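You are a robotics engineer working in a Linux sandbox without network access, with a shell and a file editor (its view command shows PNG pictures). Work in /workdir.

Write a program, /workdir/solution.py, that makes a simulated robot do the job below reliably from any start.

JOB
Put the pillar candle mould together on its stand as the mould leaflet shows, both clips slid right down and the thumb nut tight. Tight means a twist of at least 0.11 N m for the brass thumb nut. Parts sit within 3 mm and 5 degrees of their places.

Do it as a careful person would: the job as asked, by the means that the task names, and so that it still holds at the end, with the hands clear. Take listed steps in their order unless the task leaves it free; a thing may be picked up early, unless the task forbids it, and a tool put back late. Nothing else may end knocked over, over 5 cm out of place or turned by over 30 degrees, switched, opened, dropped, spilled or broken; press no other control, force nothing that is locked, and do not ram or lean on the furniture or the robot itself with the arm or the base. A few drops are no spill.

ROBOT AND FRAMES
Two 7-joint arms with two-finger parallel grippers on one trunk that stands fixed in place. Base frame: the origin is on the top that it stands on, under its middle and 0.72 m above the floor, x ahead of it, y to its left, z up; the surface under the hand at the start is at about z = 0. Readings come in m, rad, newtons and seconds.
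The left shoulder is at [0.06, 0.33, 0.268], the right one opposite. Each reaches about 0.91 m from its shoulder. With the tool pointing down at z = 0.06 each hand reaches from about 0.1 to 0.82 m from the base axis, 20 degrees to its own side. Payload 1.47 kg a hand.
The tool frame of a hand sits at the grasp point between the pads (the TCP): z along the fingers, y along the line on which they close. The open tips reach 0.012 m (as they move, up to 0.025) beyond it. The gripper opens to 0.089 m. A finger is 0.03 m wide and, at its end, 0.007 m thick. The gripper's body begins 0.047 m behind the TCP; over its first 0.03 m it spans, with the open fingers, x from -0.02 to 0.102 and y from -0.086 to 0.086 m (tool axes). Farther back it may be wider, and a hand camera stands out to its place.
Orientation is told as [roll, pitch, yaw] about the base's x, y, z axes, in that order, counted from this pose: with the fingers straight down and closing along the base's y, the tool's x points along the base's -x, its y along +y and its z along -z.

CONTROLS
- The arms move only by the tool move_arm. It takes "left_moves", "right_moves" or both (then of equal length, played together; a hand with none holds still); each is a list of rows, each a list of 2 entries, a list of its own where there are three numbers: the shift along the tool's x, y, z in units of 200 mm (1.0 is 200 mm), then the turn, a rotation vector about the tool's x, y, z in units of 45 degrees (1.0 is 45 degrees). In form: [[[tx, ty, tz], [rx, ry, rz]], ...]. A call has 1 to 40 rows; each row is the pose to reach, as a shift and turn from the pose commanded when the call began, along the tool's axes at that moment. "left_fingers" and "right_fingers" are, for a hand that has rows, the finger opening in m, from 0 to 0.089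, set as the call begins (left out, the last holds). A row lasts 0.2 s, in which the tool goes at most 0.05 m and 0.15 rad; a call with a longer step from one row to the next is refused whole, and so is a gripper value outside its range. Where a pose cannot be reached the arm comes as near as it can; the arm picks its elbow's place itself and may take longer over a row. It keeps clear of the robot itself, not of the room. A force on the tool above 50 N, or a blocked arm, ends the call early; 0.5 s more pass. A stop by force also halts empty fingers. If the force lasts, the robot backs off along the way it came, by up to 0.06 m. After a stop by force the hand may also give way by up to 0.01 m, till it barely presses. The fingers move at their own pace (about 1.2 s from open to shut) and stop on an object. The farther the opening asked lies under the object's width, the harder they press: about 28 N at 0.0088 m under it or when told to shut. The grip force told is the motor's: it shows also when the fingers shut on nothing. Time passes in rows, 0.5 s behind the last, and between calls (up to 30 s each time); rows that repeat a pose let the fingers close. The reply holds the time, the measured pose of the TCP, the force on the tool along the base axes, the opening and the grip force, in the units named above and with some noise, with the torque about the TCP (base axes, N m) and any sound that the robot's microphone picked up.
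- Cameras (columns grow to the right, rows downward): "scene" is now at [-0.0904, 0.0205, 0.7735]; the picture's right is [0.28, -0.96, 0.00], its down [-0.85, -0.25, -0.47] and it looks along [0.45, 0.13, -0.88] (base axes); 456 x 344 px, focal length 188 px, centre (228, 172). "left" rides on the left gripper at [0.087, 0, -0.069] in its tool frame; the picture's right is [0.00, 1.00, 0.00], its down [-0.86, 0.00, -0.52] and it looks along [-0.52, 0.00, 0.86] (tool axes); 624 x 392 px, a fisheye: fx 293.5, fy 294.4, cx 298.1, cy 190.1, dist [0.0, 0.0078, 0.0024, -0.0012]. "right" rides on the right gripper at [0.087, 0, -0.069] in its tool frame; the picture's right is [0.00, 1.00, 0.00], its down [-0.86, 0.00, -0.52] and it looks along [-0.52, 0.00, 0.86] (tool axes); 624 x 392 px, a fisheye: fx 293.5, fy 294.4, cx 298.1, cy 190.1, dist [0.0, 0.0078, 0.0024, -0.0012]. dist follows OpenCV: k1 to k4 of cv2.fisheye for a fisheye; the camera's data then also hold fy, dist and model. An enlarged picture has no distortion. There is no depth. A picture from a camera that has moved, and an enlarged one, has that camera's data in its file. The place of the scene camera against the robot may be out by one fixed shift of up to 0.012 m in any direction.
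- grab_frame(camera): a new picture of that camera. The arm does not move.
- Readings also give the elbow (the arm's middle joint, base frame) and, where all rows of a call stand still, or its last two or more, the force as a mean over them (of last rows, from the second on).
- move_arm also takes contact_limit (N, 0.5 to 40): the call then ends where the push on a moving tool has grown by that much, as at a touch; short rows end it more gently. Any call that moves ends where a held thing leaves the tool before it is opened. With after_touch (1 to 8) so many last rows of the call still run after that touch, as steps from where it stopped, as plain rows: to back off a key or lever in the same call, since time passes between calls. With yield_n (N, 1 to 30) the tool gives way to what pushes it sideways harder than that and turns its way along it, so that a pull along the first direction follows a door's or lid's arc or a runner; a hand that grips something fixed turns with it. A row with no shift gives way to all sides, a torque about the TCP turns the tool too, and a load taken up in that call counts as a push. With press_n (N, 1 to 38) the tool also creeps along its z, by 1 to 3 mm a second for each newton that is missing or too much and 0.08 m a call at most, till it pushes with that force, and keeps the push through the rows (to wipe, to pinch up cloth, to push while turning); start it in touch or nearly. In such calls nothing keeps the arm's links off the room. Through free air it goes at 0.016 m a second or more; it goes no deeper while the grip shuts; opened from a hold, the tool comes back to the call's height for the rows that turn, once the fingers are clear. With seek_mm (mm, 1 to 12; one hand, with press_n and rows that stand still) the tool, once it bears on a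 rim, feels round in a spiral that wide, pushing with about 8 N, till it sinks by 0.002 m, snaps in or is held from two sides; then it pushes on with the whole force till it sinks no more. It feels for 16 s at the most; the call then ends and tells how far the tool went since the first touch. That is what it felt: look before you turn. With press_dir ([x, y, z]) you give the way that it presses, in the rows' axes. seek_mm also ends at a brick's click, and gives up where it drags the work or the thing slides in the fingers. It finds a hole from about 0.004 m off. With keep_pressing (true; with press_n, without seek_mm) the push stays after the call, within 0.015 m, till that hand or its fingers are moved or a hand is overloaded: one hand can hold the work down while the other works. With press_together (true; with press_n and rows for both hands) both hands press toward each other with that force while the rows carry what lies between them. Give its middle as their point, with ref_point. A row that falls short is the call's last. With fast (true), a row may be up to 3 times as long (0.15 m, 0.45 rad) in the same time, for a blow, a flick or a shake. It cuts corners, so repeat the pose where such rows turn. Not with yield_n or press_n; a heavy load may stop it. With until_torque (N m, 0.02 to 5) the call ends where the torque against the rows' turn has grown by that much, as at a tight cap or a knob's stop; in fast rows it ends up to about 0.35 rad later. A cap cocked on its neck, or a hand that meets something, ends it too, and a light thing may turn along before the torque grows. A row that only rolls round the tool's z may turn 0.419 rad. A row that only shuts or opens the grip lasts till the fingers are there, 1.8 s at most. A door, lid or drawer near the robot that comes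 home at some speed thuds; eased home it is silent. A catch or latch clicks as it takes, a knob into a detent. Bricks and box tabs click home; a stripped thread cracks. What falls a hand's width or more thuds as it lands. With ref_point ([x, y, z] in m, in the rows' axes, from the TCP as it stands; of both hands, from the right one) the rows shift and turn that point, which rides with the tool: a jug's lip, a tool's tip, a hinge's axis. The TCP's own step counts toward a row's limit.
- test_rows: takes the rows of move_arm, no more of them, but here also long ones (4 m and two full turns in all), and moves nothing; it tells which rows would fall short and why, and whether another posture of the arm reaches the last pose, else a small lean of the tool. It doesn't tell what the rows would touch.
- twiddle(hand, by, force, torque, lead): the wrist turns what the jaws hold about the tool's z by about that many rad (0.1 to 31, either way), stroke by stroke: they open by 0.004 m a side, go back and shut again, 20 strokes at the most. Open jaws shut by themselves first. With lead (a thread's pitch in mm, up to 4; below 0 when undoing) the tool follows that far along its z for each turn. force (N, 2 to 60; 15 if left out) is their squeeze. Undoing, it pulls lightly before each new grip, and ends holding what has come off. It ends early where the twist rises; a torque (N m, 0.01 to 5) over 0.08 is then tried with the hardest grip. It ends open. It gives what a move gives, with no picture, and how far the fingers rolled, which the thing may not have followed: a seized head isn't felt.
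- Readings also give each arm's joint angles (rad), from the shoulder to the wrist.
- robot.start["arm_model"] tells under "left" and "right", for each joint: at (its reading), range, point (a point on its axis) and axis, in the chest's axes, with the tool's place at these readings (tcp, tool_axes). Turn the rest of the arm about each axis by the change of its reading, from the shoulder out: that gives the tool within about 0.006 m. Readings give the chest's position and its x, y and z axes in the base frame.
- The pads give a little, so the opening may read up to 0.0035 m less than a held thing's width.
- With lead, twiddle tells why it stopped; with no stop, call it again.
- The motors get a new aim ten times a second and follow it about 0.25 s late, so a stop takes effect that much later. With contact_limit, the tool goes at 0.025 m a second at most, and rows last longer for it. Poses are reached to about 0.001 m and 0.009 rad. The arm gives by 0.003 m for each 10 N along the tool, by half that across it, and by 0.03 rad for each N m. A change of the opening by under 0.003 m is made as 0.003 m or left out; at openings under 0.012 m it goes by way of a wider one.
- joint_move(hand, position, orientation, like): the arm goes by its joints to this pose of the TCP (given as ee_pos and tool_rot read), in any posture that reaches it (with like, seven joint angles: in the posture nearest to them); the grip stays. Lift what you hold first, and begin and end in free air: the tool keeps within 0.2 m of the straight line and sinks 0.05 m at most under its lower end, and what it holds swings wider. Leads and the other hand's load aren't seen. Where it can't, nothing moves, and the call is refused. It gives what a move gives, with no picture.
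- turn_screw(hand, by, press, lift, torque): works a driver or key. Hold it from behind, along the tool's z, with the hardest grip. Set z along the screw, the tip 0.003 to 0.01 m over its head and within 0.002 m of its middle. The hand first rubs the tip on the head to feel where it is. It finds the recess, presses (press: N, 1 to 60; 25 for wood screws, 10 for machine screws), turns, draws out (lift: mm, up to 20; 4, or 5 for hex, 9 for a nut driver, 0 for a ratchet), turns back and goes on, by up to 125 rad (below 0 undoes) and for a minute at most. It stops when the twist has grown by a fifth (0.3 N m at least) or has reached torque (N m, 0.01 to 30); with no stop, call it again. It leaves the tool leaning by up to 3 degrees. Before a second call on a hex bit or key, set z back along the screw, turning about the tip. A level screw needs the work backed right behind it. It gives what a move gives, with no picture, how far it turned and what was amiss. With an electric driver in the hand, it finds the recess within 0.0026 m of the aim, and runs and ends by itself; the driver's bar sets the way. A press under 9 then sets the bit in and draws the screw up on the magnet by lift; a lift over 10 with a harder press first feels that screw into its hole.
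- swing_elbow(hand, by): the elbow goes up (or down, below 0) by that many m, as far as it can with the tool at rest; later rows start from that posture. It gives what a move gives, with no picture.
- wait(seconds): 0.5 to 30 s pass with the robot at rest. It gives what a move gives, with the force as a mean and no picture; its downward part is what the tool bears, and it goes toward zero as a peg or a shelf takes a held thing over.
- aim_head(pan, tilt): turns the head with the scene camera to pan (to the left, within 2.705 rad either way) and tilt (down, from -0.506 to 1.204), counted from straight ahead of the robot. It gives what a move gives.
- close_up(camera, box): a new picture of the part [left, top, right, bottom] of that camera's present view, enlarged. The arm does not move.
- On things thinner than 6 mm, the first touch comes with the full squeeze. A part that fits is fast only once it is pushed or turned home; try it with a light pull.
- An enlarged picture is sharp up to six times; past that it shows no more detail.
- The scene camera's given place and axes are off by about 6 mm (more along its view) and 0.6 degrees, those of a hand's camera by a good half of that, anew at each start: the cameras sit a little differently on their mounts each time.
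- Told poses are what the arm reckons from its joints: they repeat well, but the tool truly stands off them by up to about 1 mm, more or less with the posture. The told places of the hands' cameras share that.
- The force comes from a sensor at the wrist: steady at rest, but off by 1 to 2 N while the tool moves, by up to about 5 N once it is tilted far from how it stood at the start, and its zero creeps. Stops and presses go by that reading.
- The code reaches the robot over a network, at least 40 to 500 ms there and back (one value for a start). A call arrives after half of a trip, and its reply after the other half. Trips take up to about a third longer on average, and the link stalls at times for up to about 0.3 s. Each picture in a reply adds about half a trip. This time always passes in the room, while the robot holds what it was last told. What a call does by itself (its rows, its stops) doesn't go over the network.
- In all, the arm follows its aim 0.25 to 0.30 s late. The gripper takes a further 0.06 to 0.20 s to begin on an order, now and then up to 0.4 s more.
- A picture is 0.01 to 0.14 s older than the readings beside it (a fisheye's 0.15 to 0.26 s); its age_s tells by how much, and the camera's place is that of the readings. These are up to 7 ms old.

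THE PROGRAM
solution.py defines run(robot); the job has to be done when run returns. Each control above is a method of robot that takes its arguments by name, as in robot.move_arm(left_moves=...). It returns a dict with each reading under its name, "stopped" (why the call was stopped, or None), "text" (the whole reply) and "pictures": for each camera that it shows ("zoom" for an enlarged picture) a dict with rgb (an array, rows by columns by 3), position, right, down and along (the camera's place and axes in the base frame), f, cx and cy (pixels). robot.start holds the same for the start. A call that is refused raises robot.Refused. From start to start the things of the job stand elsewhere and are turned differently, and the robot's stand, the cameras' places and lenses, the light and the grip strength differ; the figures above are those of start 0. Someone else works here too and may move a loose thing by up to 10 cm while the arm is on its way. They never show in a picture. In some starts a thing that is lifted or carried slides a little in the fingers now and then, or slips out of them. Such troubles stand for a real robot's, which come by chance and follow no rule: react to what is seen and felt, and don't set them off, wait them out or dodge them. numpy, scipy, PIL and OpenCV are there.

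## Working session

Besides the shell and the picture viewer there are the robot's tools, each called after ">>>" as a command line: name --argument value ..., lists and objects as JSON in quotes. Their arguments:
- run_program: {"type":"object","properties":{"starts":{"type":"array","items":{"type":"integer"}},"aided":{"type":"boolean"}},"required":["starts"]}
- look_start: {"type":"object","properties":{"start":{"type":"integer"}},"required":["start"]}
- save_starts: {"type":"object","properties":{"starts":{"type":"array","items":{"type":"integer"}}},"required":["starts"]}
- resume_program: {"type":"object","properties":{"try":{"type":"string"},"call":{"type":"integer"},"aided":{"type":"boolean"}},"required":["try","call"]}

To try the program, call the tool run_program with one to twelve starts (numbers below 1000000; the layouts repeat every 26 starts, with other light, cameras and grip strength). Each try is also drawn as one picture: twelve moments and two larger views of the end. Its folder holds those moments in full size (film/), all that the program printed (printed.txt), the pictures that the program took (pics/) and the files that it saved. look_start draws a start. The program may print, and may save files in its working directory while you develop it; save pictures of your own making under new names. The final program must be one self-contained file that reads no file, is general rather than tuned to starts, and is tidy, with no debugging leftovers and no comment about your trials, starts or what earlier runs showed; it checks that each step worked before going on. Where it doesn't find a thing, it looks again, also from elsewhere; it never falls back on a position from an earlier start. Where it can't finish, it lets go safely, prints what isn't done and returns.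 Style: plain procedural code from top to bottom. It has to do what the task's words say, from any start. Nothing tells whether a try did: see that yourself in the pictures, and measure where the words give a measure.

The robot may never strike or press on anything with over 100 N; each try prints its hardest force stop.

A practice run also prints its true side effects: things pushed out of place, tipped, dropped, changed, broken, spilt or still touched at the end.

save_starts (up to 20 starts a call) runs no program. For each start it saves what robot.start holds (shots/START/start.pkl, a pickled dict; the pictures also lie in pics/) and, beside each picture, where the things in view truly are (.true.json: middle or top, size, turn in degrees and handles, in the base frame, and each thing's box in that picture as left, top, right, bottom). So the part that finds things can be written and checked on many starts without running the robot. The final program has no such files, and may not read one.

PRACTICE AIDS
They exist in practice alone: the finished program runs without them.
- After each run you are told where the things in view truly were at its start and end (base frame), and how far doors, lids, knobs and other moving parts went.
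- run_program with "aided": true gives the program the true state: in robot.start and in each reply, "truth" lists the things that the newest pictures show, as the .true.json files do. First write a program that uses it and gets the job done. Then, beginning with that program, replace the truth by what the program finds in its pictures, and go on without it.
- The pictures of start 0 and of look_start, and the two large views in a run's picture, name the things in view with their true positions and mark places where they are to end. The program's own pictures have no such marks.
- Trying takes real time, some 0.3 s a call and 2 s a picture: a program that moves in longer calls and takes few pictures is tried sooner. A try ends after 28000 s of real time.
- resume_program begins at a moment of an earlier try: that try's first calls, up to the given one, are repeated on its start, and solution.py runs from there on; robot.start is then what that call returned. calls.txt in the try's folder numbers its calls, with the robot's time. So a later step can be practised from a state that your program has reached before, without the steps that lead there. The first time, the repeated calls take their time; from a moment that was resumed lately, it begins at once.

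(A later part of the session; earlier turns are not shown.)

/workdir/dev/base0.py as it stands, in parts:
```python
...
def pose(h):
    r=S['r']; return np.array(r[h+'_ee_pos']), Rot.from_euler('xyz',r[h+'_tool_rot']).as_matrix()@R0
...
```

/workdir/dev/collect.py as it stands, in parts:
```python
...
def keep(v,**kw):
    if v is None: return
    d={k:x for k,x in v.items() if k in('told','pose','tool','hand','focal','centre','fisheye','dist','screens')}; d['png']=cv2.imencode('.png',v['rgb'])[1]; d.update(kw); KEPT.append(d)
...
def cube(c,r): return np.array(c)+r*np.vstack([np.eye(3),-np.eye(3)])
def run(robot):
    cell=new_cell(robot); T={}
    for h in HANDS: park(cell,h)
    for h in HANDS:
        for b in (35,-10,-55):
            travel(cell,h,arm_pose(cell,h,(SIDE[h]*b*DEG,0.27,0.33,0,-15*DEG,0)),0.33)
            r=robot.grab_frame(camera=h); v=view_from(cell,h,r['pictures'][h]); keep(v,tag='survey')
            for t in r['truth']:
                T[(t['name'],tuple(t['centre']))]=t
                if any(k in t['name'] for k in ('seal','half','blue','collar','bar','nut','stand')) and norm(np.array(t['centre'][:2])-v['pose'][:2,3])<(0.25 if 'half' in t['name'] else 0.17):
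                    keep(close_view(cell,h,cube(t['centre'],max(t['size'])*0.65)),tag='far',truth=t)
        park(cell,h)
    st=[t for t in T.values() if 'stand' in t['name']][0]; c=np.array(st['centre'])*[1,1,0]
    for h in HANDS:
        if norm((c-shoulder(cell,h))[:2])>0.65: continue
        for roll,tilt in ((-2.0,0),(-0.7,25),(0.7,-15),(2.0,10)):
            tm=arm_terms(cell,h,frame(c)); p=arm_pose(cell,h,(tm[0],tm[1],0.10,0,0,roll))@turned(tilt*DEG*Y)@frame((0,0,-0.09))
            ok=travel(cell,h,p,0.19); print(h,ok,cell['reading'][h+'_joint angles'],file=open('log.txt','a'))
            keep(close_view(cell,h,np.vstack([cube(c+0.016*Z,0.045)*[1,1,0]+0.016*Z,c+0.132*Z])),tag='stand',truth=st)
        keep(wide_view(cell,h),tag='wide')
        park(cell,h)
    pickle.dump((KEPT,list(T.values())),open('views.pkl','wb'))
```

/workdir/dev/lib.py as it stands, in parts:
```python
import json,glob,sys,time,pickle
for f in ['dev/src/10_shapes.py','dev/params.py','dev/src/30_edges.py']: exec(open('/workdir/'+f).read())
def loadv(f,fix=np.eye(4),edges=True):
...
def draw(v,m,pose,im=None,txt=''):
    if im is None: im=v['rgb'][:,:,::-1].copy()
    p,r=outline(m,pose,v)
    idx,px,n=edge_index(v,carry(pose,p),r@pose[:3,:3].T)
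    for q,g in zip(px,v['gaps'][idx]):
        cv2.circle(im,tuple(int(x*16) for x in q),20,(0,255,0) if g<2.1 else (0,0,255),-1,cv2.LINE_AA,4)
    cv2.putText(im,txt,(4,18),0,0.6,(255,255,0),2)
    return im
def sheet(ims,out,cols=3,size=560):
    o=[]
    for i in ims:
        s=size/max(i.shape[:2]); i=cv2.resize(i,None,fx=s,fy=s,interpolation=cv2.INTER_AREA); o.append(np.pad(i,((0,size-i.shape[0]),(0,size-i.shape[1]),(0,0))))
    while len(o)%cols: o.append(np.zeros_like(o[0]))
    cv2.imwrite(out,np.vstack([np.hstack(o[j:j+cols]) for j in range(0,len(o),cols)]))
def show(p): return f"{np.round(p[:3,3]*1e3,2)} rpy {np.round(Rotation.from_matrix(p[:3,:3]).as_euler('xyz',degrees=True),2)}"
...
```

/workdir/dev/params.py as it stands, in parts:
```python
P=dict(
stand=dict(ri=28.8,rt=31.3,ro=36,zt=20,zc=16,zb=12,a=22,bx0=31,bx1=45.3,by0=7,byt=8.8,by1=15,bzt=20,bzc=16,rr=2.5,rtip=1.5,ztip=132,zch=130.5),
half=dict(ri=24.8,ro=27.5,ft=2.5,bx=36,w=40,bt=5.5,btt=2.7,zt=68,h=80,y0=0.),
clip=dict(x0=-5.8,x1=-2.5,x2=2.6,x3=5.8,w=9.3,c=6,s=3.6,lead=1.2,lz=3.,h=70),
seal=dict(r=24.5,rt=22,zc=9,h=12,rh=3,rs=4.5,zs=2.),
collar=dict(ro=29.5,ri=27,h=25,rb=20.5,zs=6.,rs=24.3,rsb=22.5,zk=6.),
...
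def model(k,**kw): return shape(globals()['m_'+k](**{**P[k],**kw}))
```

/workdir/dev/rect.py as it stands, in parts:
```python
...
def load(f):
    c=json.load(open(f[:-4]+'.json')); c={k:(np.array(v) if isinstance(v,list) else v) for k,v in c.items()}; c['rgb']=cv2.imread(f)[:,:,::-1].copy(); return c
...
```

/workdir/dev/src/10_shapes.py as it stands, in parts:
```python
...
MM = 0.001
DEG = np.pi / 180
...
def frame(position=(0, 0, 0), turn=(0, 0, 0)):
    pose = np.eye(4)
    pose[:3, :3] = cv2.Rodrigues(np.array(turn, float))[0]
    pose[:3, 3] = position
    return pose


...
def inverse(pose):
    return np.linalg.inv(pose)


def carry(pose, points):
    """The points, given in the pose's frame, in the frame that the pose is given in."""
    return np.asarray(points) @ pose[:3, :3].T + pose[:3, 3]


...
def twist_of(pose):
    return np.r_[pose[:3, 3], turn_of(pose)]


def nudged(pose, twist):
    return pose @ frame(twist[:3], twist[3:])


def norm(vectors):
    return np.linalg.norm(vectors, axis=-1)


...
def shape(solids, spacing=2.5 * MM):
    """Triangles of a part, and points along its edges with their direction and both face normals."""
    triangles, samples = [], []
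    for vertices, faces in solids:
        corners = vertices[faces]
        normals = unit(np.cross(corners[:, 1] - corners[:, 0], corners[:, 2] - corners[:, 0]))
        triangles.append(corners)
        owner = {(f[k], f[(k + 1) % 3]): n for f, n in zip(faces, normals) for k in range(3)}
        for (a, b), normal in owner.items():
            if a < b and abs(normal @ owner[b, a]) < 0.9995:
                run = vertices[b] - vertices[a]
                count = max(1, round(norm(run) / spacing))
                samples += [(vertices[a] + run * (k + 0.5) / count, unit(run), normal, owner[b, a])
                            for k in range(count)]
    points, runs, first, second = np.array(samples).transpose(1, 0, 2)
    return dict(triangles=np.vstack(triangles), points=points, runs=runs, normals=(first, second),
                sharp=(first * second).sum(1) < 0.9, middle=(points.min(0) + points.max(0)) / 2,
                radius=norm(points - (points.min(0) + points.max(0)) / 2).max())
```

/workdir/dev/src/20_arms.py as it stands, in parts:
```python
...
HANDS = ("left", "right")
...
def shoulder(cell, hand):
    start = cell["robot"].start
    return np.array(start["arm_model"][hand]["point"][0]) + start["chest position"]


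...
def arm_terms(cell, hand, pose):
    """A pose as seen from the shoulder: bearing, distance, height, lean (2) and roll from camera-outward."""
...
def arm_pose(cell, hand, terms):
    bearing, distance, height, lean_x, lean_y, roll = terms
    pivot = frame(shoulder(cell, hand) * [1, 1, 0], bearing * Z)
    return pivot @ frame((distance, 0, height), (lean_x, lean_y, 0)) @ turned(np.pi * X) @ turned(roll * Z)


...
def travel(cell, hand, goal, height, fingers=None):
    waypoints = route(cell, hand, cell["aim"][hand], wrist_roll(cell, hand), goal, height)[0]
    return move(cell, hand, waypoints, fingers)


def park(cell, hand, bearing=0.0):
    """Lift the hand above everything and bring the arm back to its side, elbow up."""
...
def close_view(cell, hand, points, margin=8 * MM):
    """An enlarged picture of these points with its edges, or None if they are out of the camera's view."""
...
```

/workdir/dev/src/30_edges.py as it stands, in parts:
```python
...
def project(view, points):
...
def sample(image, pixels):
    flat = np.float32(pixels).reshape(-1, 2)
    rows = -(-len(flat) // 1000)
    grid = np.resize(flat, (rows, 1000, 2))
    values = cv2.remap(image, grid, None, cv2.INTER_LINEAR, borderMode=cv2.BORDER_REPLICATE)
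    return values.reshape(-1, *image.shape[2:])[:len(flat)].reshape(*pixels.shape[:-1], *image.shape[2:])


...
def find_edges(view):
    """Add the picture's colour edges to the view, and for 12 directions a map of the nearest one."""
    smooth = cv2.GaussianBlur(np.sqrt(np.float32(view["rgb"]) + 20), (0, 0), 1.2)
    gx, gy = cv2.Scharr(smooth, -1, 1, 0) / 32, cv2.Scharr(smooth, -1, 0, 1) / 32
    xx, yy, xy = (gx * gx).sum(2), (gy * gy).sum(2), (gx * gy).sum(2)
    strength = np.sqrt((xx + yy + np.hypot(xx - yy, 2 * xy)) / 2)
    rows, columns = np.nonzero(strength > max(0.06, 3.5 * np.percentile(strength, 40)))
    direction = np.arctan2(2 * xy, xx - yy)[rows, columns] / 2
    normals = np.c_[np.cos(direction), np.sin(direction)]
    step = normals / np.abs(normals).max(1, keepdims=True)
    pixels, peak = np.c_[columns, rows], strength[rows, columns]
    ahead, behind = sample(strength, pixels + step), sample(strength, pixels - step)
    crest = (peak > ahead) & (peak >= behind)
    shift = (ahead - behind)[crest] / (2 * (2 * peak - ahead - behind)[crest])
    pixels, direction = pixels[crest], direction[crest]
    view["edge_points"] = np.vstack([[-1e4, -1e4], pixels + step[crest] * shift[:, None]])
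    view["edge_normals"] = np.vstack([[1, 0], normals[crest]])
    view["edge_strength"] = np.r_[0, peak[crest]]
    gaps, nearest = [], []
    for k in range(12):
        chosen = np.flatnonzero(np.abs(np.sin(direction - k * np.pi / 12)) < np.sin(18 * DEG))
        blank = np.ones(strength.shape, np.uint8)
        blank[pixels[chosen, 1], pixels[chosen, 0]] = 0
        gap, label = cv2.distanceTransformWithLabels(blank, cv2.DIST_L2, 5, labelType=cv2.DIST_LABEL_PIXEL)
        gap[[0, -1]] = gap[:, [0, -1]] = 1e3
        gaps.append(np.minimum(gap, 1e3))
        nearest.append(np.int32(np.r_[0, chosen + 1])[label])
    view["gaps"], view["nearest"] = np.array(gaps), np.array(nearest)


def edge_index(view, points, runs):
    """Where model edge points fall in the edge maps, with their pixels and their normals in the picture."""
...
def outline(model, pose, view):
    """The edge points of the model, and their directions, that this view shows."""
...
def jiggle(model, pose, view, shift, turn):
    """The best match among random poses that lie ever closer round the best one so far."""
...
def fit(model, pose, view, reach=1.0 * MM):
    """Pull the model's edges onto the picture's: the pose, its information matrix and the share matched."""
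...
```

>>> run_program --starts '[2,7,18]' --aided true

```text
start 2: the program ran to its end; ended at 103 s after 52 calls; force stops 0; side effects: none; picture: runs/008_start2/film.png
truly, at the start (base frame, m): red rubber seal middle [0.225, 0.317, 0.012], turned -175.0 degrees; mould half middle [0.193, 0.442, 0.015], turned 179.0 degrees; blue mould clip middle [0.311, -0.236, 0.041], turned -87.0 degrees; mould half middle [0.154, 0.185, 0.017], turned -55.0 degrees; blue mould clip middle [0.308, -0.171, 0.041], turned -87.0 degrees; yellow pouring collar middle [0.334, 0.245, 0.019], turned 55.0 degrees; centring bar middle [0.218, -0.278, 0.011], turned -53.0 degrees; brass thumb nut middle [0.196, -0.368, 0.006], turned 62.0 degrees; mould leaflet middle [0.532, -0.31, 0.133], turned -86.0 degrees; mould stand middle [0.235, -0.04, 0.066], turned -90.0 degrees; mould clip board middle [0.261, -0.238, 0.012], turned -87.0 degrees; mould shell board middle [0.266, 0.295, 0.003], turned -87.0 degrees
truly, at the end (base frame, m): red rubber seal middle [0.225, 0.317, 0.012], turned -175.0 degrees; mould half middle [0.193, 0.442, 0.015], turned 179.0 degrees; blue mould clip middle [0.311, -0.236, 0.041], turned -87.0 degrees; mould half middle [0.154, 0.185, 0.017], turned -55.0 degrees; blue mould clip middle [0.308, -0.171, 0.041], turned -87.0 degrees; yellow pouring collar middle [0.334, 0.245, 0.019], turned 55.0 degrees; centring bar middle [0.218, -0.278, 0.011], turned -53.0 degrees; brass thumb nut middle [0.196, -0.368, 0.006], turned 62.0 degrees; mould leaflet middle [0.532, -0.31, 0.133], turned -86.0 degrees; mould shell board middle [0.266, 0.295, 0.003], turned -87.0 degrees; mould clip board middle [0.261, -0.238,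 0.012], turned -87.0 degrees; drilled craft stick middle [0.32, 0.498, 0.015], turned -90.0 degrees; sticky-footed wick middle [0.2, 0.501, 0.037], turned 0.0 degrees; drilled craft stick middle [0.32, 0.546, 0.015], turned -90.0 degrees; sticky-footed wick middle [0.2, 0.547, 0.037], turned 0.0 degrees; stick board middle [0.32, 0.57, 0.007], turned -90.0 degrees

start 7: the program ran to its end; ended at 69 s after 37 calls; force stops 0; side effects: none; picture: runs/008_start7/film.png
truly, at the start (base frame, m): red rubber seal middle [0.275, -0.184, 0.012], turned 173.0 degrees; mould half middle [0.121, 0.004, 0.046], turned 69.0 degrees; blue mould clip middle [0.25, -0.635, 0.041], turned -80.0 degrees; mould half middle [0.262, -0.048, 0.046], turned 0.0 degrees; blue mould clip middle [0.239, -0.571, 0.041], turned -80.0 degrees; yellow pouring collar middle [0.14, -0.093, 0.019], turned -126.0 degrees; centring bar middle [0.124, -0.684, 0.011], turned -58.0 degrees; brass thumb nut middle [0.18, -0.703, 0.012], turned 10.0 degrees; mould clip board middle [0.201, -0.643, 0.012], turned -80.0 degrees; mould shell board middle [0.197, -0.084, 0.003], turned -95.0 degrees; drilled craft stick middle [0.27, 0.148, 0.015], turned -90.0 degrees; drilled craft stick middle [0.27, 0.196, 0.015], turned -90.0 degrees; stick board middle [0.27, 0.22, 0.007], turned -90.0 degrees; sticky-footed wick middle [0.15, 0.151, 0.037], turned 0.0 degrees; drilled craft stick middle [0.27, 0.244, 0.015], turned -90.0 degrees; sticky-footed wick middle [0.15, 0.197, 0.037], turned 0.0 degrees
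truly, at the end (base frame, m): red rubber seal middle [0.275, -0.184, 0.012], turned 173.0 degrees; mould half middle [0.121, 0.004, 0.046], turned 69.0 degrees; blue mould clip middle [0.25, -0.635, 0.041], turned -80.0 degrees; mould half middle [0.262, -0.048, 0.046], turned 0.0 degrees; blue mould clip middle [0.239, -0.571, 0.041], turned -80.0 degrees; yellow pouring collar middle [0.14, -0.093, 0.019], turned -126.0 degrees; centring bar middle [0.124, -0.684, 0.011], turned -58.0 degrees; brass thumb nut middle [0.18, -0.703, 0.012], turned 10.0 degrees; drilled craft stick middle [0.27, 0.292, 0.015], turned -90.0 degrees; drilled craft stick middle [0.27, 0.244, 0.015], turned -90.0 degrees; drilled craft stick middle [0.27, 0.196, 0.015], turned -90.0 degrees; stick board middle [0.27, 0.22, 0.007], turned -90.0 degrees; mould stand middle [0.185, -0.39, 0.066], turned -90.0 degrees; sticky-footed wick middle [0.15, 0.289, 0.037], turned 0.0 degrees; sticky-footed wick middle [0.15, 0.243, 0.037], turned 0.0 degrees; drilled craft stick middle [0.27, 0.148, 0.015], turned -90.0 degrees

start 18: the program ran to its end; ended at 110 s after 58 calls; force stops 0; side effects: none; picture: runs/008_start18/film.png
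truly, at the start (base frame, m): red rubber seal middle [0.357, 0.165, 0.012], turned -153.0 degrees; mould half middle [0.217, 0.3, 0.046], turned -155.0 degrees; blue mould clip middle [0.31, -0.3, 0.041], turned -90.0 degrees; mould half middle [0.329, 0.209, 0.027], turned -12.0 degrees; blue mould clip middle [0.31, -0.235, 0.041], turned -90.0 degrees; yellow pouring collar middle [0.226, 0.21, 0.019], turned -96.0 degrees; centring bar middle [0.289, -0.366, 0.011], turned 107.0 degrees; brass thumb nut middle [0.203, -0.419, 0.006], turned 50.0 degrees; mould leaflet middle [0.532, -0.33, 0.133], turned -82.0 degrees; mould stand middle [0.235, -0.09, 0.066], turned -90.0 degrees; mould clip board middle [0.26, -0.3, 0.012], turned -90.0 degrees; mould shell board middle [0.273, 0.211, 0.003], turned -96.0 degrees
truly, at the end (base frame, m): red rubber seal middle [0.357, 0.165, 0.012], turned -153.0 degrees; mould half middle [0.217, 0.3, 0.046], turned -155.0 degrees; blue mould clip middle [0.31, -0.3, 0.041], turned -90.0 degrees; mould half middle [0.329, 0.209, 0.027], turned -12.0 degrees; blue mould clip middle [0.31, -0.235, 0.041], turned -90.0 degrees; yellow pouring collar middle [0.226, 0.21, 0.019], turned -96.0 degrees; centring bar middle [0.289, -0.366, 0.011], turned 107.0 degrees; brass thumb nut middle [0.203, -0.419, 0.006], turned 50.0 degrees; mould leaflet middle [0.532, -0.33, 0.133], turned -82.0 degrees; mould clip board middle [0.26, -0.3, 0.012], turned -90.0 degrees; drilled craft stick middle [0.32, 0.448, 0.015], turned -90.0 degrees; mould shell board middle [0.273, 0.211, 0.003], turned -96.0 degrees; sticky-footed wick middle [0.2, 0.451, 0.037], turned 0.0 degrees; drilled craft stick middle [0.32, 0.496, 0.015], turned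 -90.0 degrees; sticky-footed wick middle [0.2, 0.497, 0.037], turned 0.0 degrees; stick board middle [0.32, 0.52, 0.007], turned -90.0 degrees
```

```bash
cd /workdir; ls runs runs/008*; cat runs/*/log.txt
```

```text
runs:
002_start1
004_start1
005_start20
006_start15
007_start4
008_start18
008_start2
008_start7

runs/008_start18:
calls.txt
film
film.png
log.txt
pics
printed.txt
solution.py
views.pkl

runs/008_start2:
calls.txt
film
film.png
log.txt
pics
printed.txt
solution.py
views.pkl

runs/008_start7:
calls.txt
film
film.png
log.txt
pics
printed.txt
solution.py
views.pkl
left True [0.183, -0.007, 0.991, 2.155, 0.003, 0.995, 1.997]
left True [0.473, -0.386, 0.869, 2.564, -0.07, 0.546, 0.927]
left True [0.552, 0.302, 0.808, 1.857, -0.353, 1.326, -0.389]
left True [0.12, 0.14, 0.993, 2.053, 0.04, 1.098, -2.084]
right True [1.119, -0.579, -0.168, 2.67, -0.106, 1.047, -1.909]
right True [0.782, -0.96, -0.213, 2.993, 0.251, 0.871, -1.147]
right True [0.501, -0.311, 0.279, 2.438, 0.222, 1.241, 0.421]
right True [0.353, -0.592, 0.675, 2.58, 0.215, 1.126, 1.883]
left True [-0.319, -0.695, 1.269, 2.279, 0.712, 1.203, 1.436]
left True [0.276, -0.824, 1.091, 2.677, 0.62, 0.686, 0.438]
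left True [-0.003, 0.244, 1.319, 2.044, -0.372, 1.293, -0.344]
left True [-0.541, 0.695, 1.758, 2.196, -0.553, 1.21, -1.611]
right True [1.382, -0.429, -0.337, 2.548, -0.161, 1.005, -1.868]
right True [1.084, -0.759, -0.354, 2.896, 0.166, 0.716, -1.052]
right True [0.855, -0.154, 0.042, 2.306, 0.157, 1.218, 0.499]
right True [0.789, -0.323, 0.346, 2.459, -0.047, 1.073, 2.11]
right False [-0.771, -1.405, 0.246, 2.974, 0.251, 1.56, -2.231]
right False [-0.927, -1.435, 0.122, 3.014, 0.286, 1.525, -1.95]
right True [-1.513, -1.196, 0.628, 2.808, 0.536, 1.726, -0.178]
right True [-0.583, -1.288, 0.36, 2.943, 0.183, 1.534, 1.946]
```

```bash
cd /workdir; cat >> dev/lib.py <<'E'
def loadk(d):
    K,T=pickle.load(open(d+'/views.pkl','rb'))
    for v in K: v['rgb']=cv2.imdecode(v['png'],1)
    return K,T
E
python3 - <<'E'
exec(open('dev/lib.py').read())
ims=[]
for d in ('runs/008_start2','runs/008_start7','runs/008_start18'):
    K,T=loadk(d); ims+=[v['rgb'][:,:,::-1] for v in K if v['tag']=='survey']
ims=[ims[i] for i in (0,1,2,3,4,5,9,10,13)]
cv2.imwrite('dev/a.png',np.vstack([np.hstack(ims[j:j+3]) for j in range(0,9,3)]))
E
```

```text
(no output)
```

View /workdir/dev/a.png

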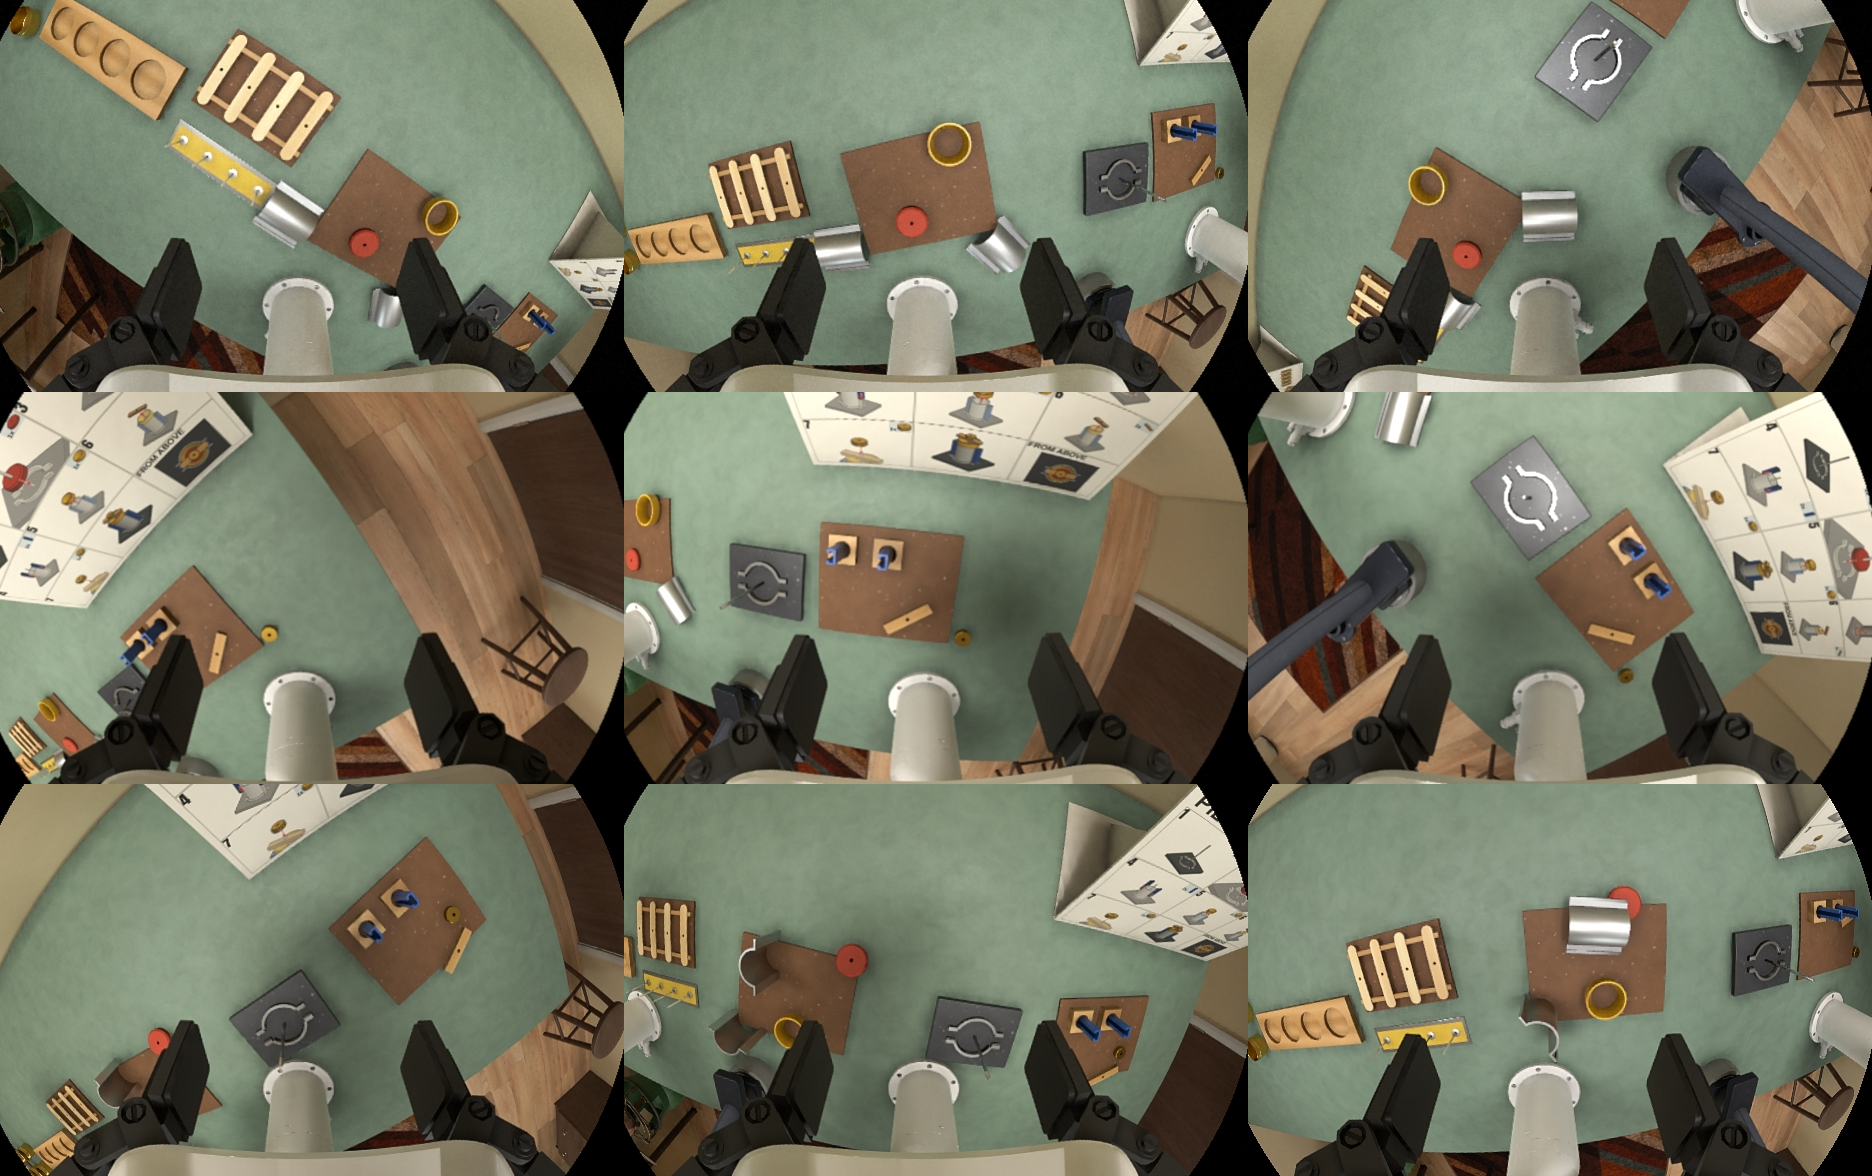

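```bash
cd /workdir; python3 - <<'E'
s=open('dev/src/30_edges.py').read()
s=s.replace("""    crest = (peak > ahead) & (peak >= behind)
""","""    flanks = np.minimum(sample(strength, pixels + 2.5 * normals), sample(strength, pixels - 2.5 * normals))
    crest = (peak > ahead) & (peak >= behind) & (flanks < 0.6 * peak)
""")
open('dev/src/30_edges.py','w').write(s)
E
cat >> dev/lib.py <<'E'
def robust(m,p,v,shift=3*MM,turn=2*DEG,n=6):
    g=np.random.default_rng(1); best=None
    for k in range(n):
        q=jiggle(m,nudged(p,g.normal(size=6)*np.repeat([shift,turn],3)*0.4*(k>0)),v,shift,turn); r=fit(m,q,v)
        if best is None or r['matched']>best['matched']: best=r
    return best
def bundle(kind,views,poses,free,iters=5,width=(2.5,2,1.5,1,1,1,1,1)):
    for it in range(iters):
        m=model(kind); ms=[]
        for k in free:
            for e in (1e-3,-1e-3):
                m2=model(kind,**{k:P[kind][k]+e})
                if len(m2['points'])==len(m['points']): break
            ms.append((m2['points']-m['points'])/e)
        tree=cKDTree(m['points']); H=np.eye(len(free))*1.; g=np.zeros(len(free)); mm=[]
        for i,v in enumerate(views):
            r=fit(m,poses[i],v,0.6*MM); pose=poses[i]=r['pose']; mm.append(r['matched'])
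            p,ru=outline(m,pose,v); ii=tree.query(p)[1]
            idx,px,n=edge_index(v,carry(pose,p),ru@pose[:3,:3].T); ne=v['nearest'][idx]; off=v['edge_points'][ne]-px; gaps=(off*n).sum(1)
            w=np.minimum(1,v['edge_strength'][ne]/0.2)/(1+(np.maximum(abs(gaps),norm(off)-1.5)/width[it])**2)**2
            A=np.array([((project(v,carry(nudged(pose,s),p))-px)*n).sum(1) for s in np.eye(6)*1e-6]).T/1e-6
            B=np.array([((project(v,carry(pose,p+d[ii]*1e-3))-px)*n).sum(1) for d in ms]).T/1e-3
            AA=np.linalg.inv(A.T@(A*w[:,None])+np.eye(6)*10); AB=A.T@(B*w[:,None])
            H+=B.T@(B*w[:,None])-AB.T@AA@AB; g+=B.T@(w*gaps)-AB.T@AA@(A.T@(w*gaps))
        d=np.linalg.solve(H,g)*1.3
        for k,x in zip(free,d): P[kind][k]=round(float(P[kind][k]+x),3)
    print(kind,np.round(mm,2),P[kind],'sd',np.round(np.sqrt(np.diag(np.linalg.inv(H))),2))
E
cat > dev/t2.py <<'E'
exec(open('dev/lib.py').read())
V=[];Q=[]; m=model('stand')
for d in ('runs/008_start2','runs/008_start18'):
    K,T=loadk(d)
    for v in K:
        if v['tag']=='stand':
            find_edges(v); V.append(v); Q.append(robust(m,frame(np.array(v['truth']['centre'])*[1,1,0],-90*DEG*Z),v,turn=0.5*DEG)['pose'])
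free=[k for k in P['stand'] if k not in('ro','zt')]
for k in range(3): bundle('stand',V,Q,free,6)
for q in Q: print(show(q))
m=model('stand'); sheet([draw(v,m,q) for v,q in list(zip(V,Q))[:6]],'dev/a.png',3,500)
# hand-eye with free scale
for g in range(4):
    F=[fit(m,q,v) for v,q in zip(V[4*g:4*g+4],Q[4*g:4*g+4])]
    def res(x,full=False):
        o=[]
        for v,f in zip(V[4*g:4*g+4],F):
            rel=inverse(v['pose'])@f['pose']; rel[:3,3]*=1+x[10]
            e=twist_of(inverse(frame(x[6:9],x[9]*Z))@nudged(v['told'],x[:6])@rel); o.append(e*[1e3,1e3,1e3,200,200,200])
        return np.array(o) if full else np.ravel(o)
    x=least_squares(res,np.r_[np.zeros(6),Q[4*g][:3,3],-np.pi/2,0]).x
    print(np.round(x[:3]*1e3,2),np.round(x[3:6]/DEG,2),np.round(x[6:9]*1e3,2),round(x[9]/DEG,2),round(x[10],4),np.round(res(x,True).std(0),2))
E
python3 dev/t2.py
```

```text
stand [0.71 0.78 0.78 0.71 0.74 0.77 0.75 0.77 0.71 0.77 0.77 0.71 0.75 0.79 0.75 0.77] {'ri': 29.287, 'rt': 31.35, 'ro': 36, 'zt': 20, 'zc': 16.004, 'zb': 11.907, 'a': 22.392, 'bx0': 31.703, 'bx1': 46.168, 'by0': 6.554, 'byt': 8.473, 'by1': 14.774, 'bzt': 20.004, 'bzc': 16.774, 'rr': 2.582, 'rtip': 1.573, 'ztip': 132.03, 'zch': 130.85} sd [0.01 0.01 0.08 0.04 0.05 0.02 0.02 0.02 0.02 0.02 0.04 0.07 0.   0.01 0.14 0.14]
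stand [0.79 0.86 0.83 0.8  0.82 0.85 0.82 0.86 0.81 0.84 0.82 0.8  0.81 0.88 0.8  0.85] {'ri': 29.267, 'rt': 31.347, 'ro': 36, 'zt': 20, 'zc': 15.689, 'zb': 11.934, 'a': 21.956, 'bx0': 31.738, 'bx1': 46.218, 'by0': 6.217, 'byt': 8.15, 'by1': 14.441, 'bzt': 20.017, 'bzc': 16.867, 'rr': 2.581, 'rtip': 1.571, 'ztip': 132.213, 'zch': 131.027} sd [0.01 0.01 0.07 0.04 0.03 0.01 0.01 0.01 0.01 0.01 0.03 0.05 0.   0.01 0.13 0.13]
stand [0.79 0.86 0.82 0.8  0.81 0.84 0.81 0.85 0.8  0.84 0.83 0.79 0.81 0.87 0.79 0.85] {'ri': 29.295, 'rt': 31.348, 'ro': 36, 'zt': 20, 'zc': 16.291, 'zb': 11.868, 'a': 21.961, 'bx0': 31.745, 'bx1': 46.225, 'by0': 6.219, 'byt': 8.15, 'by1': 14.438, 'bzt': 20.026, 'bzc': 16.871, 'rr': 2.579, 'rtip': 1.567, 'ztip': 132.529, 'zch': 131.319} sd [0.01 0.01 0.07 0.04 0.03 0.01 0.01 0.01 0.01 0.01 0.03 0.05 0.   0.01 0.13 0.13]
[234.   -42.73  -9.68] rpy [ -0.21  -0.24 -89.85]
[236.43 -40.5   -9.45] rpy [  0.32   0.   -89.9 ]
[236.42 -34.1   -7.97] rpy [  0.28   0.22 -89.91]
[237.35 -39.22  -9.25] rpy [ -0.12  -0.02 -89.95]
[239.08 -37.82  -4.06] rpy [  0.18  -0.16 -89.7 ]
[238.28 -40.25  -5.02] rpy [  0.15  -0.2  -89.57]
[232.62 -43.99  -3.44] rpy [ -0.05   0.21 -89.72]
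[231.68 -39.78  -4.69] rpy [  0.06   0.16 -89.64]
[233.59 -91.14   1.47] rpy [ -0.     0.13 -90.05]
[234.38 -88.53   0.55] rpy [  0.19   0.13 -89.94]
[236.99 -90.     1.78] rpy [  0.22  -0.28 -90.06]
[237.29 -92.13   0.6 ] rpy [ -0.01  -0.31 -89.95]
[239.15 -87.35 -11.19] rpy [  0.38  -0.01 -89.86]
[237.95 -87.43 -11.3 ] rpy [  0.07   0.23 -89.85]
[230.69 -94.02  -9.78] rpy [  0.39   0.11 -89.84]
[231.95 -90.65 -11.4 ] rpy [  0.13  -0.26 -89.81]
[-0.76 -0.22 35.7 ] [0.05 0.06 0.07] [235.6  -39.78  23.66] -89.94 -0.2364 [0.11 0.12 0.31 0.71 0.58 0.15]
[-2.3  -1.39 34.01] [ 0.12 -0.07  0.37] [235.51 -40.03  21.54] -90.01 -0.2112 [0.14 0.24 0.12 0.11 0.16 0.14]
[ 0.01 -4.28 60.46] [-0.11  0.2   0.11] [235.41 -90.37  33.17] -90.01 -0.3316 [0.13 0.08 0.16 0.15 0.15 0.08]
[-1.81 -1.75 67.8 ] [-0.14 -0.06  0.04] [235.32 -90.1   41.31] -89.9 -0.4104 [0.07 0.24 0.03 0.65 0.33 0.07]
```

View /workdir/dev/a.png

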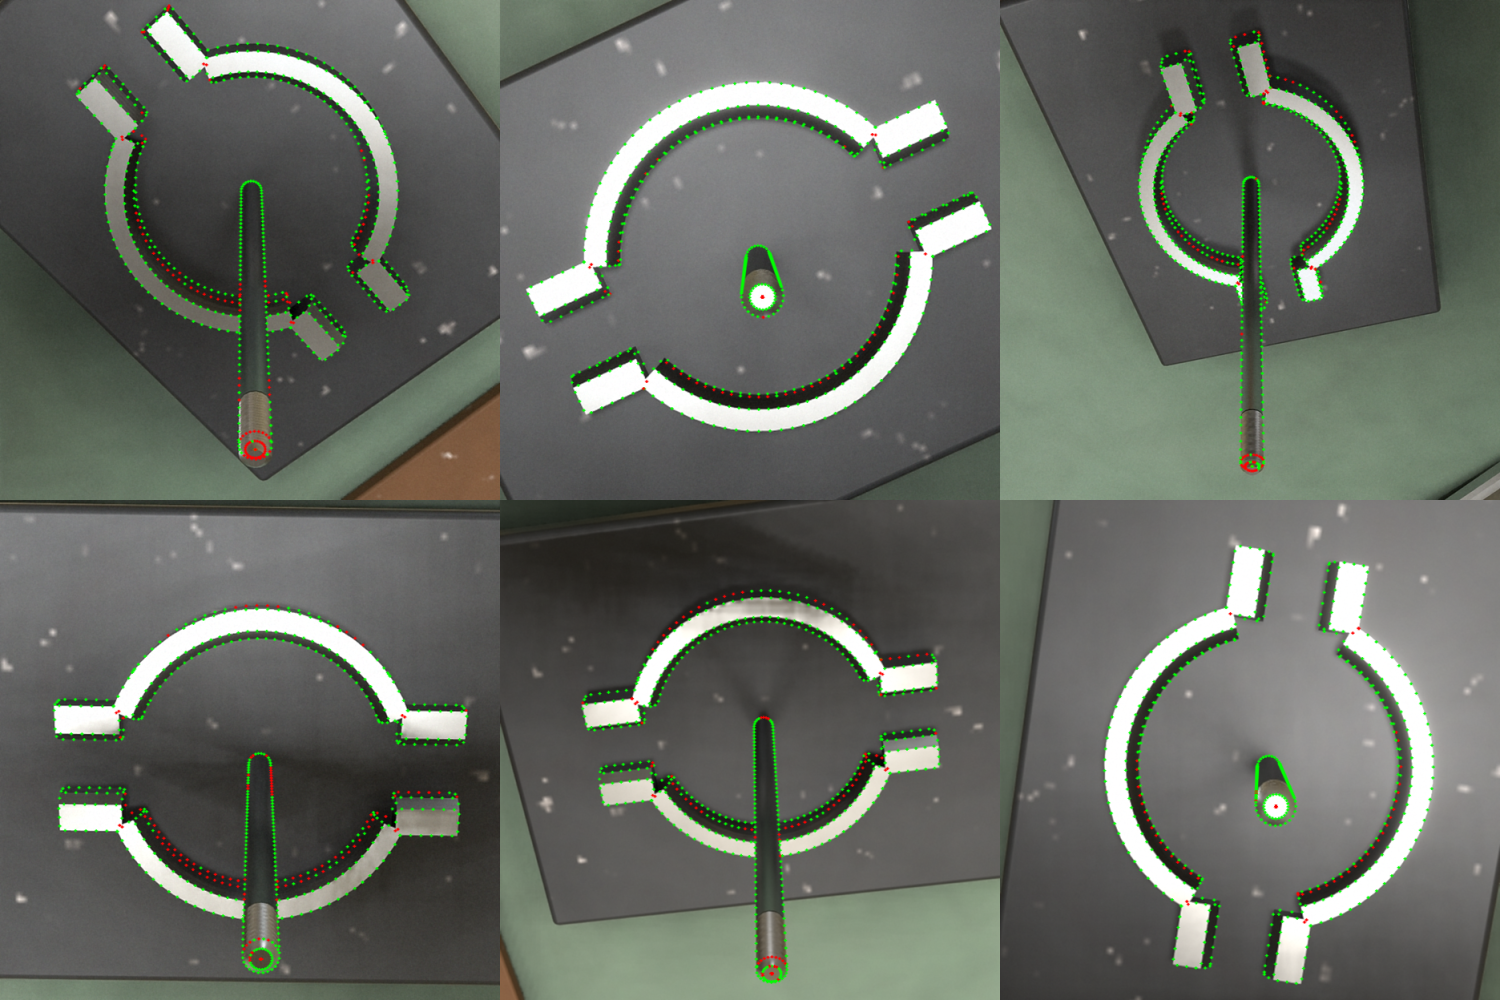

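```bash
cd /workdir; python3 - <<'E'
import re
s=open('dev/params.py').read()
s=re.sub(r"stand=dict\(.*\),","stand=dict(ri=28.5,rt=30.55,ro=35.05,zt=20,zc=17,zb=12,a=22,bx0=30.95,bx1=45.05,by0=6.05,byt=7.95,by1=14.05,bzt=20,bzc=17,rr=2.5,rtip=1.5,ztip=132,zch=130.5),",s,1)
open('dev/params.py','w').write(s)
s=open('dev/src/10_shapes.py').read()
s=s.replace("""            if a < b and abs(normal @ owner[b, a]) < 0.9995:
                run = vertices[b] - vertices[a]
""","""            run = vertices[b] - vertices[a]
            if a < b and abs(normal @ owner[b, a]) < 0.9995 and norm(run) > 0.1 * MM:
""")
open('dev/src/10_shapes.py','w').write(s)
s=open('dev/collect.py').read()
s=s.replace("for roll,tilt in ((-2.0,0),(-0.7,25),(0.7,-15),(2.0,10)):","for roll,tilt,dd in ((-2.0,0,.09),(-0.7,25,.2),(0.7,-20,.09),(2.0,10,.14)):").replace("frame((0,0,-0.09))","frame((0,0,-dd))")
s=s.replace("    pickle.dump(","""    for h in HANDS:
        for t in T.values():
            c=np.array(t['centre'])
            if any(k in t['name'] for k in ('seal','half','blue','collar','bar','nut')) and (c[1]>0)==(h=='left'):
                tm=arm_terms(cell,h,frame(c)); roll=np.random.choice([-1,1])*np.random.uniform(1.2 if c[0]>0.3 and h=='right' else 0,2 if tm[1]>0.22 else 1.2)
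                p=arm_pose(cell,h,(tm[0],tm[1],t['foot_top_z'][1],0,(25*DEG if tm[1]<0.19 else 0),roll))@frame((0,0,-0.1 if c[2]<0.03 else -0.06))
                travel(cell,h,p,0.22)
                keep(close_view(cell,h,cube(c,max(t['size'])*0.6)),tag='near',truth=t)
        park(cell,h)
    pickle.dump(""")
open('dev/collect.py','w').write(s)
E
cat dev/src/10_shapes.py dev/src/20_arms.py dev/src/30_edges.py dev/collect.py > solution.py
```

```text
<stdin>:3: DeprecationWarning: 'count' is passed as positional argument
```

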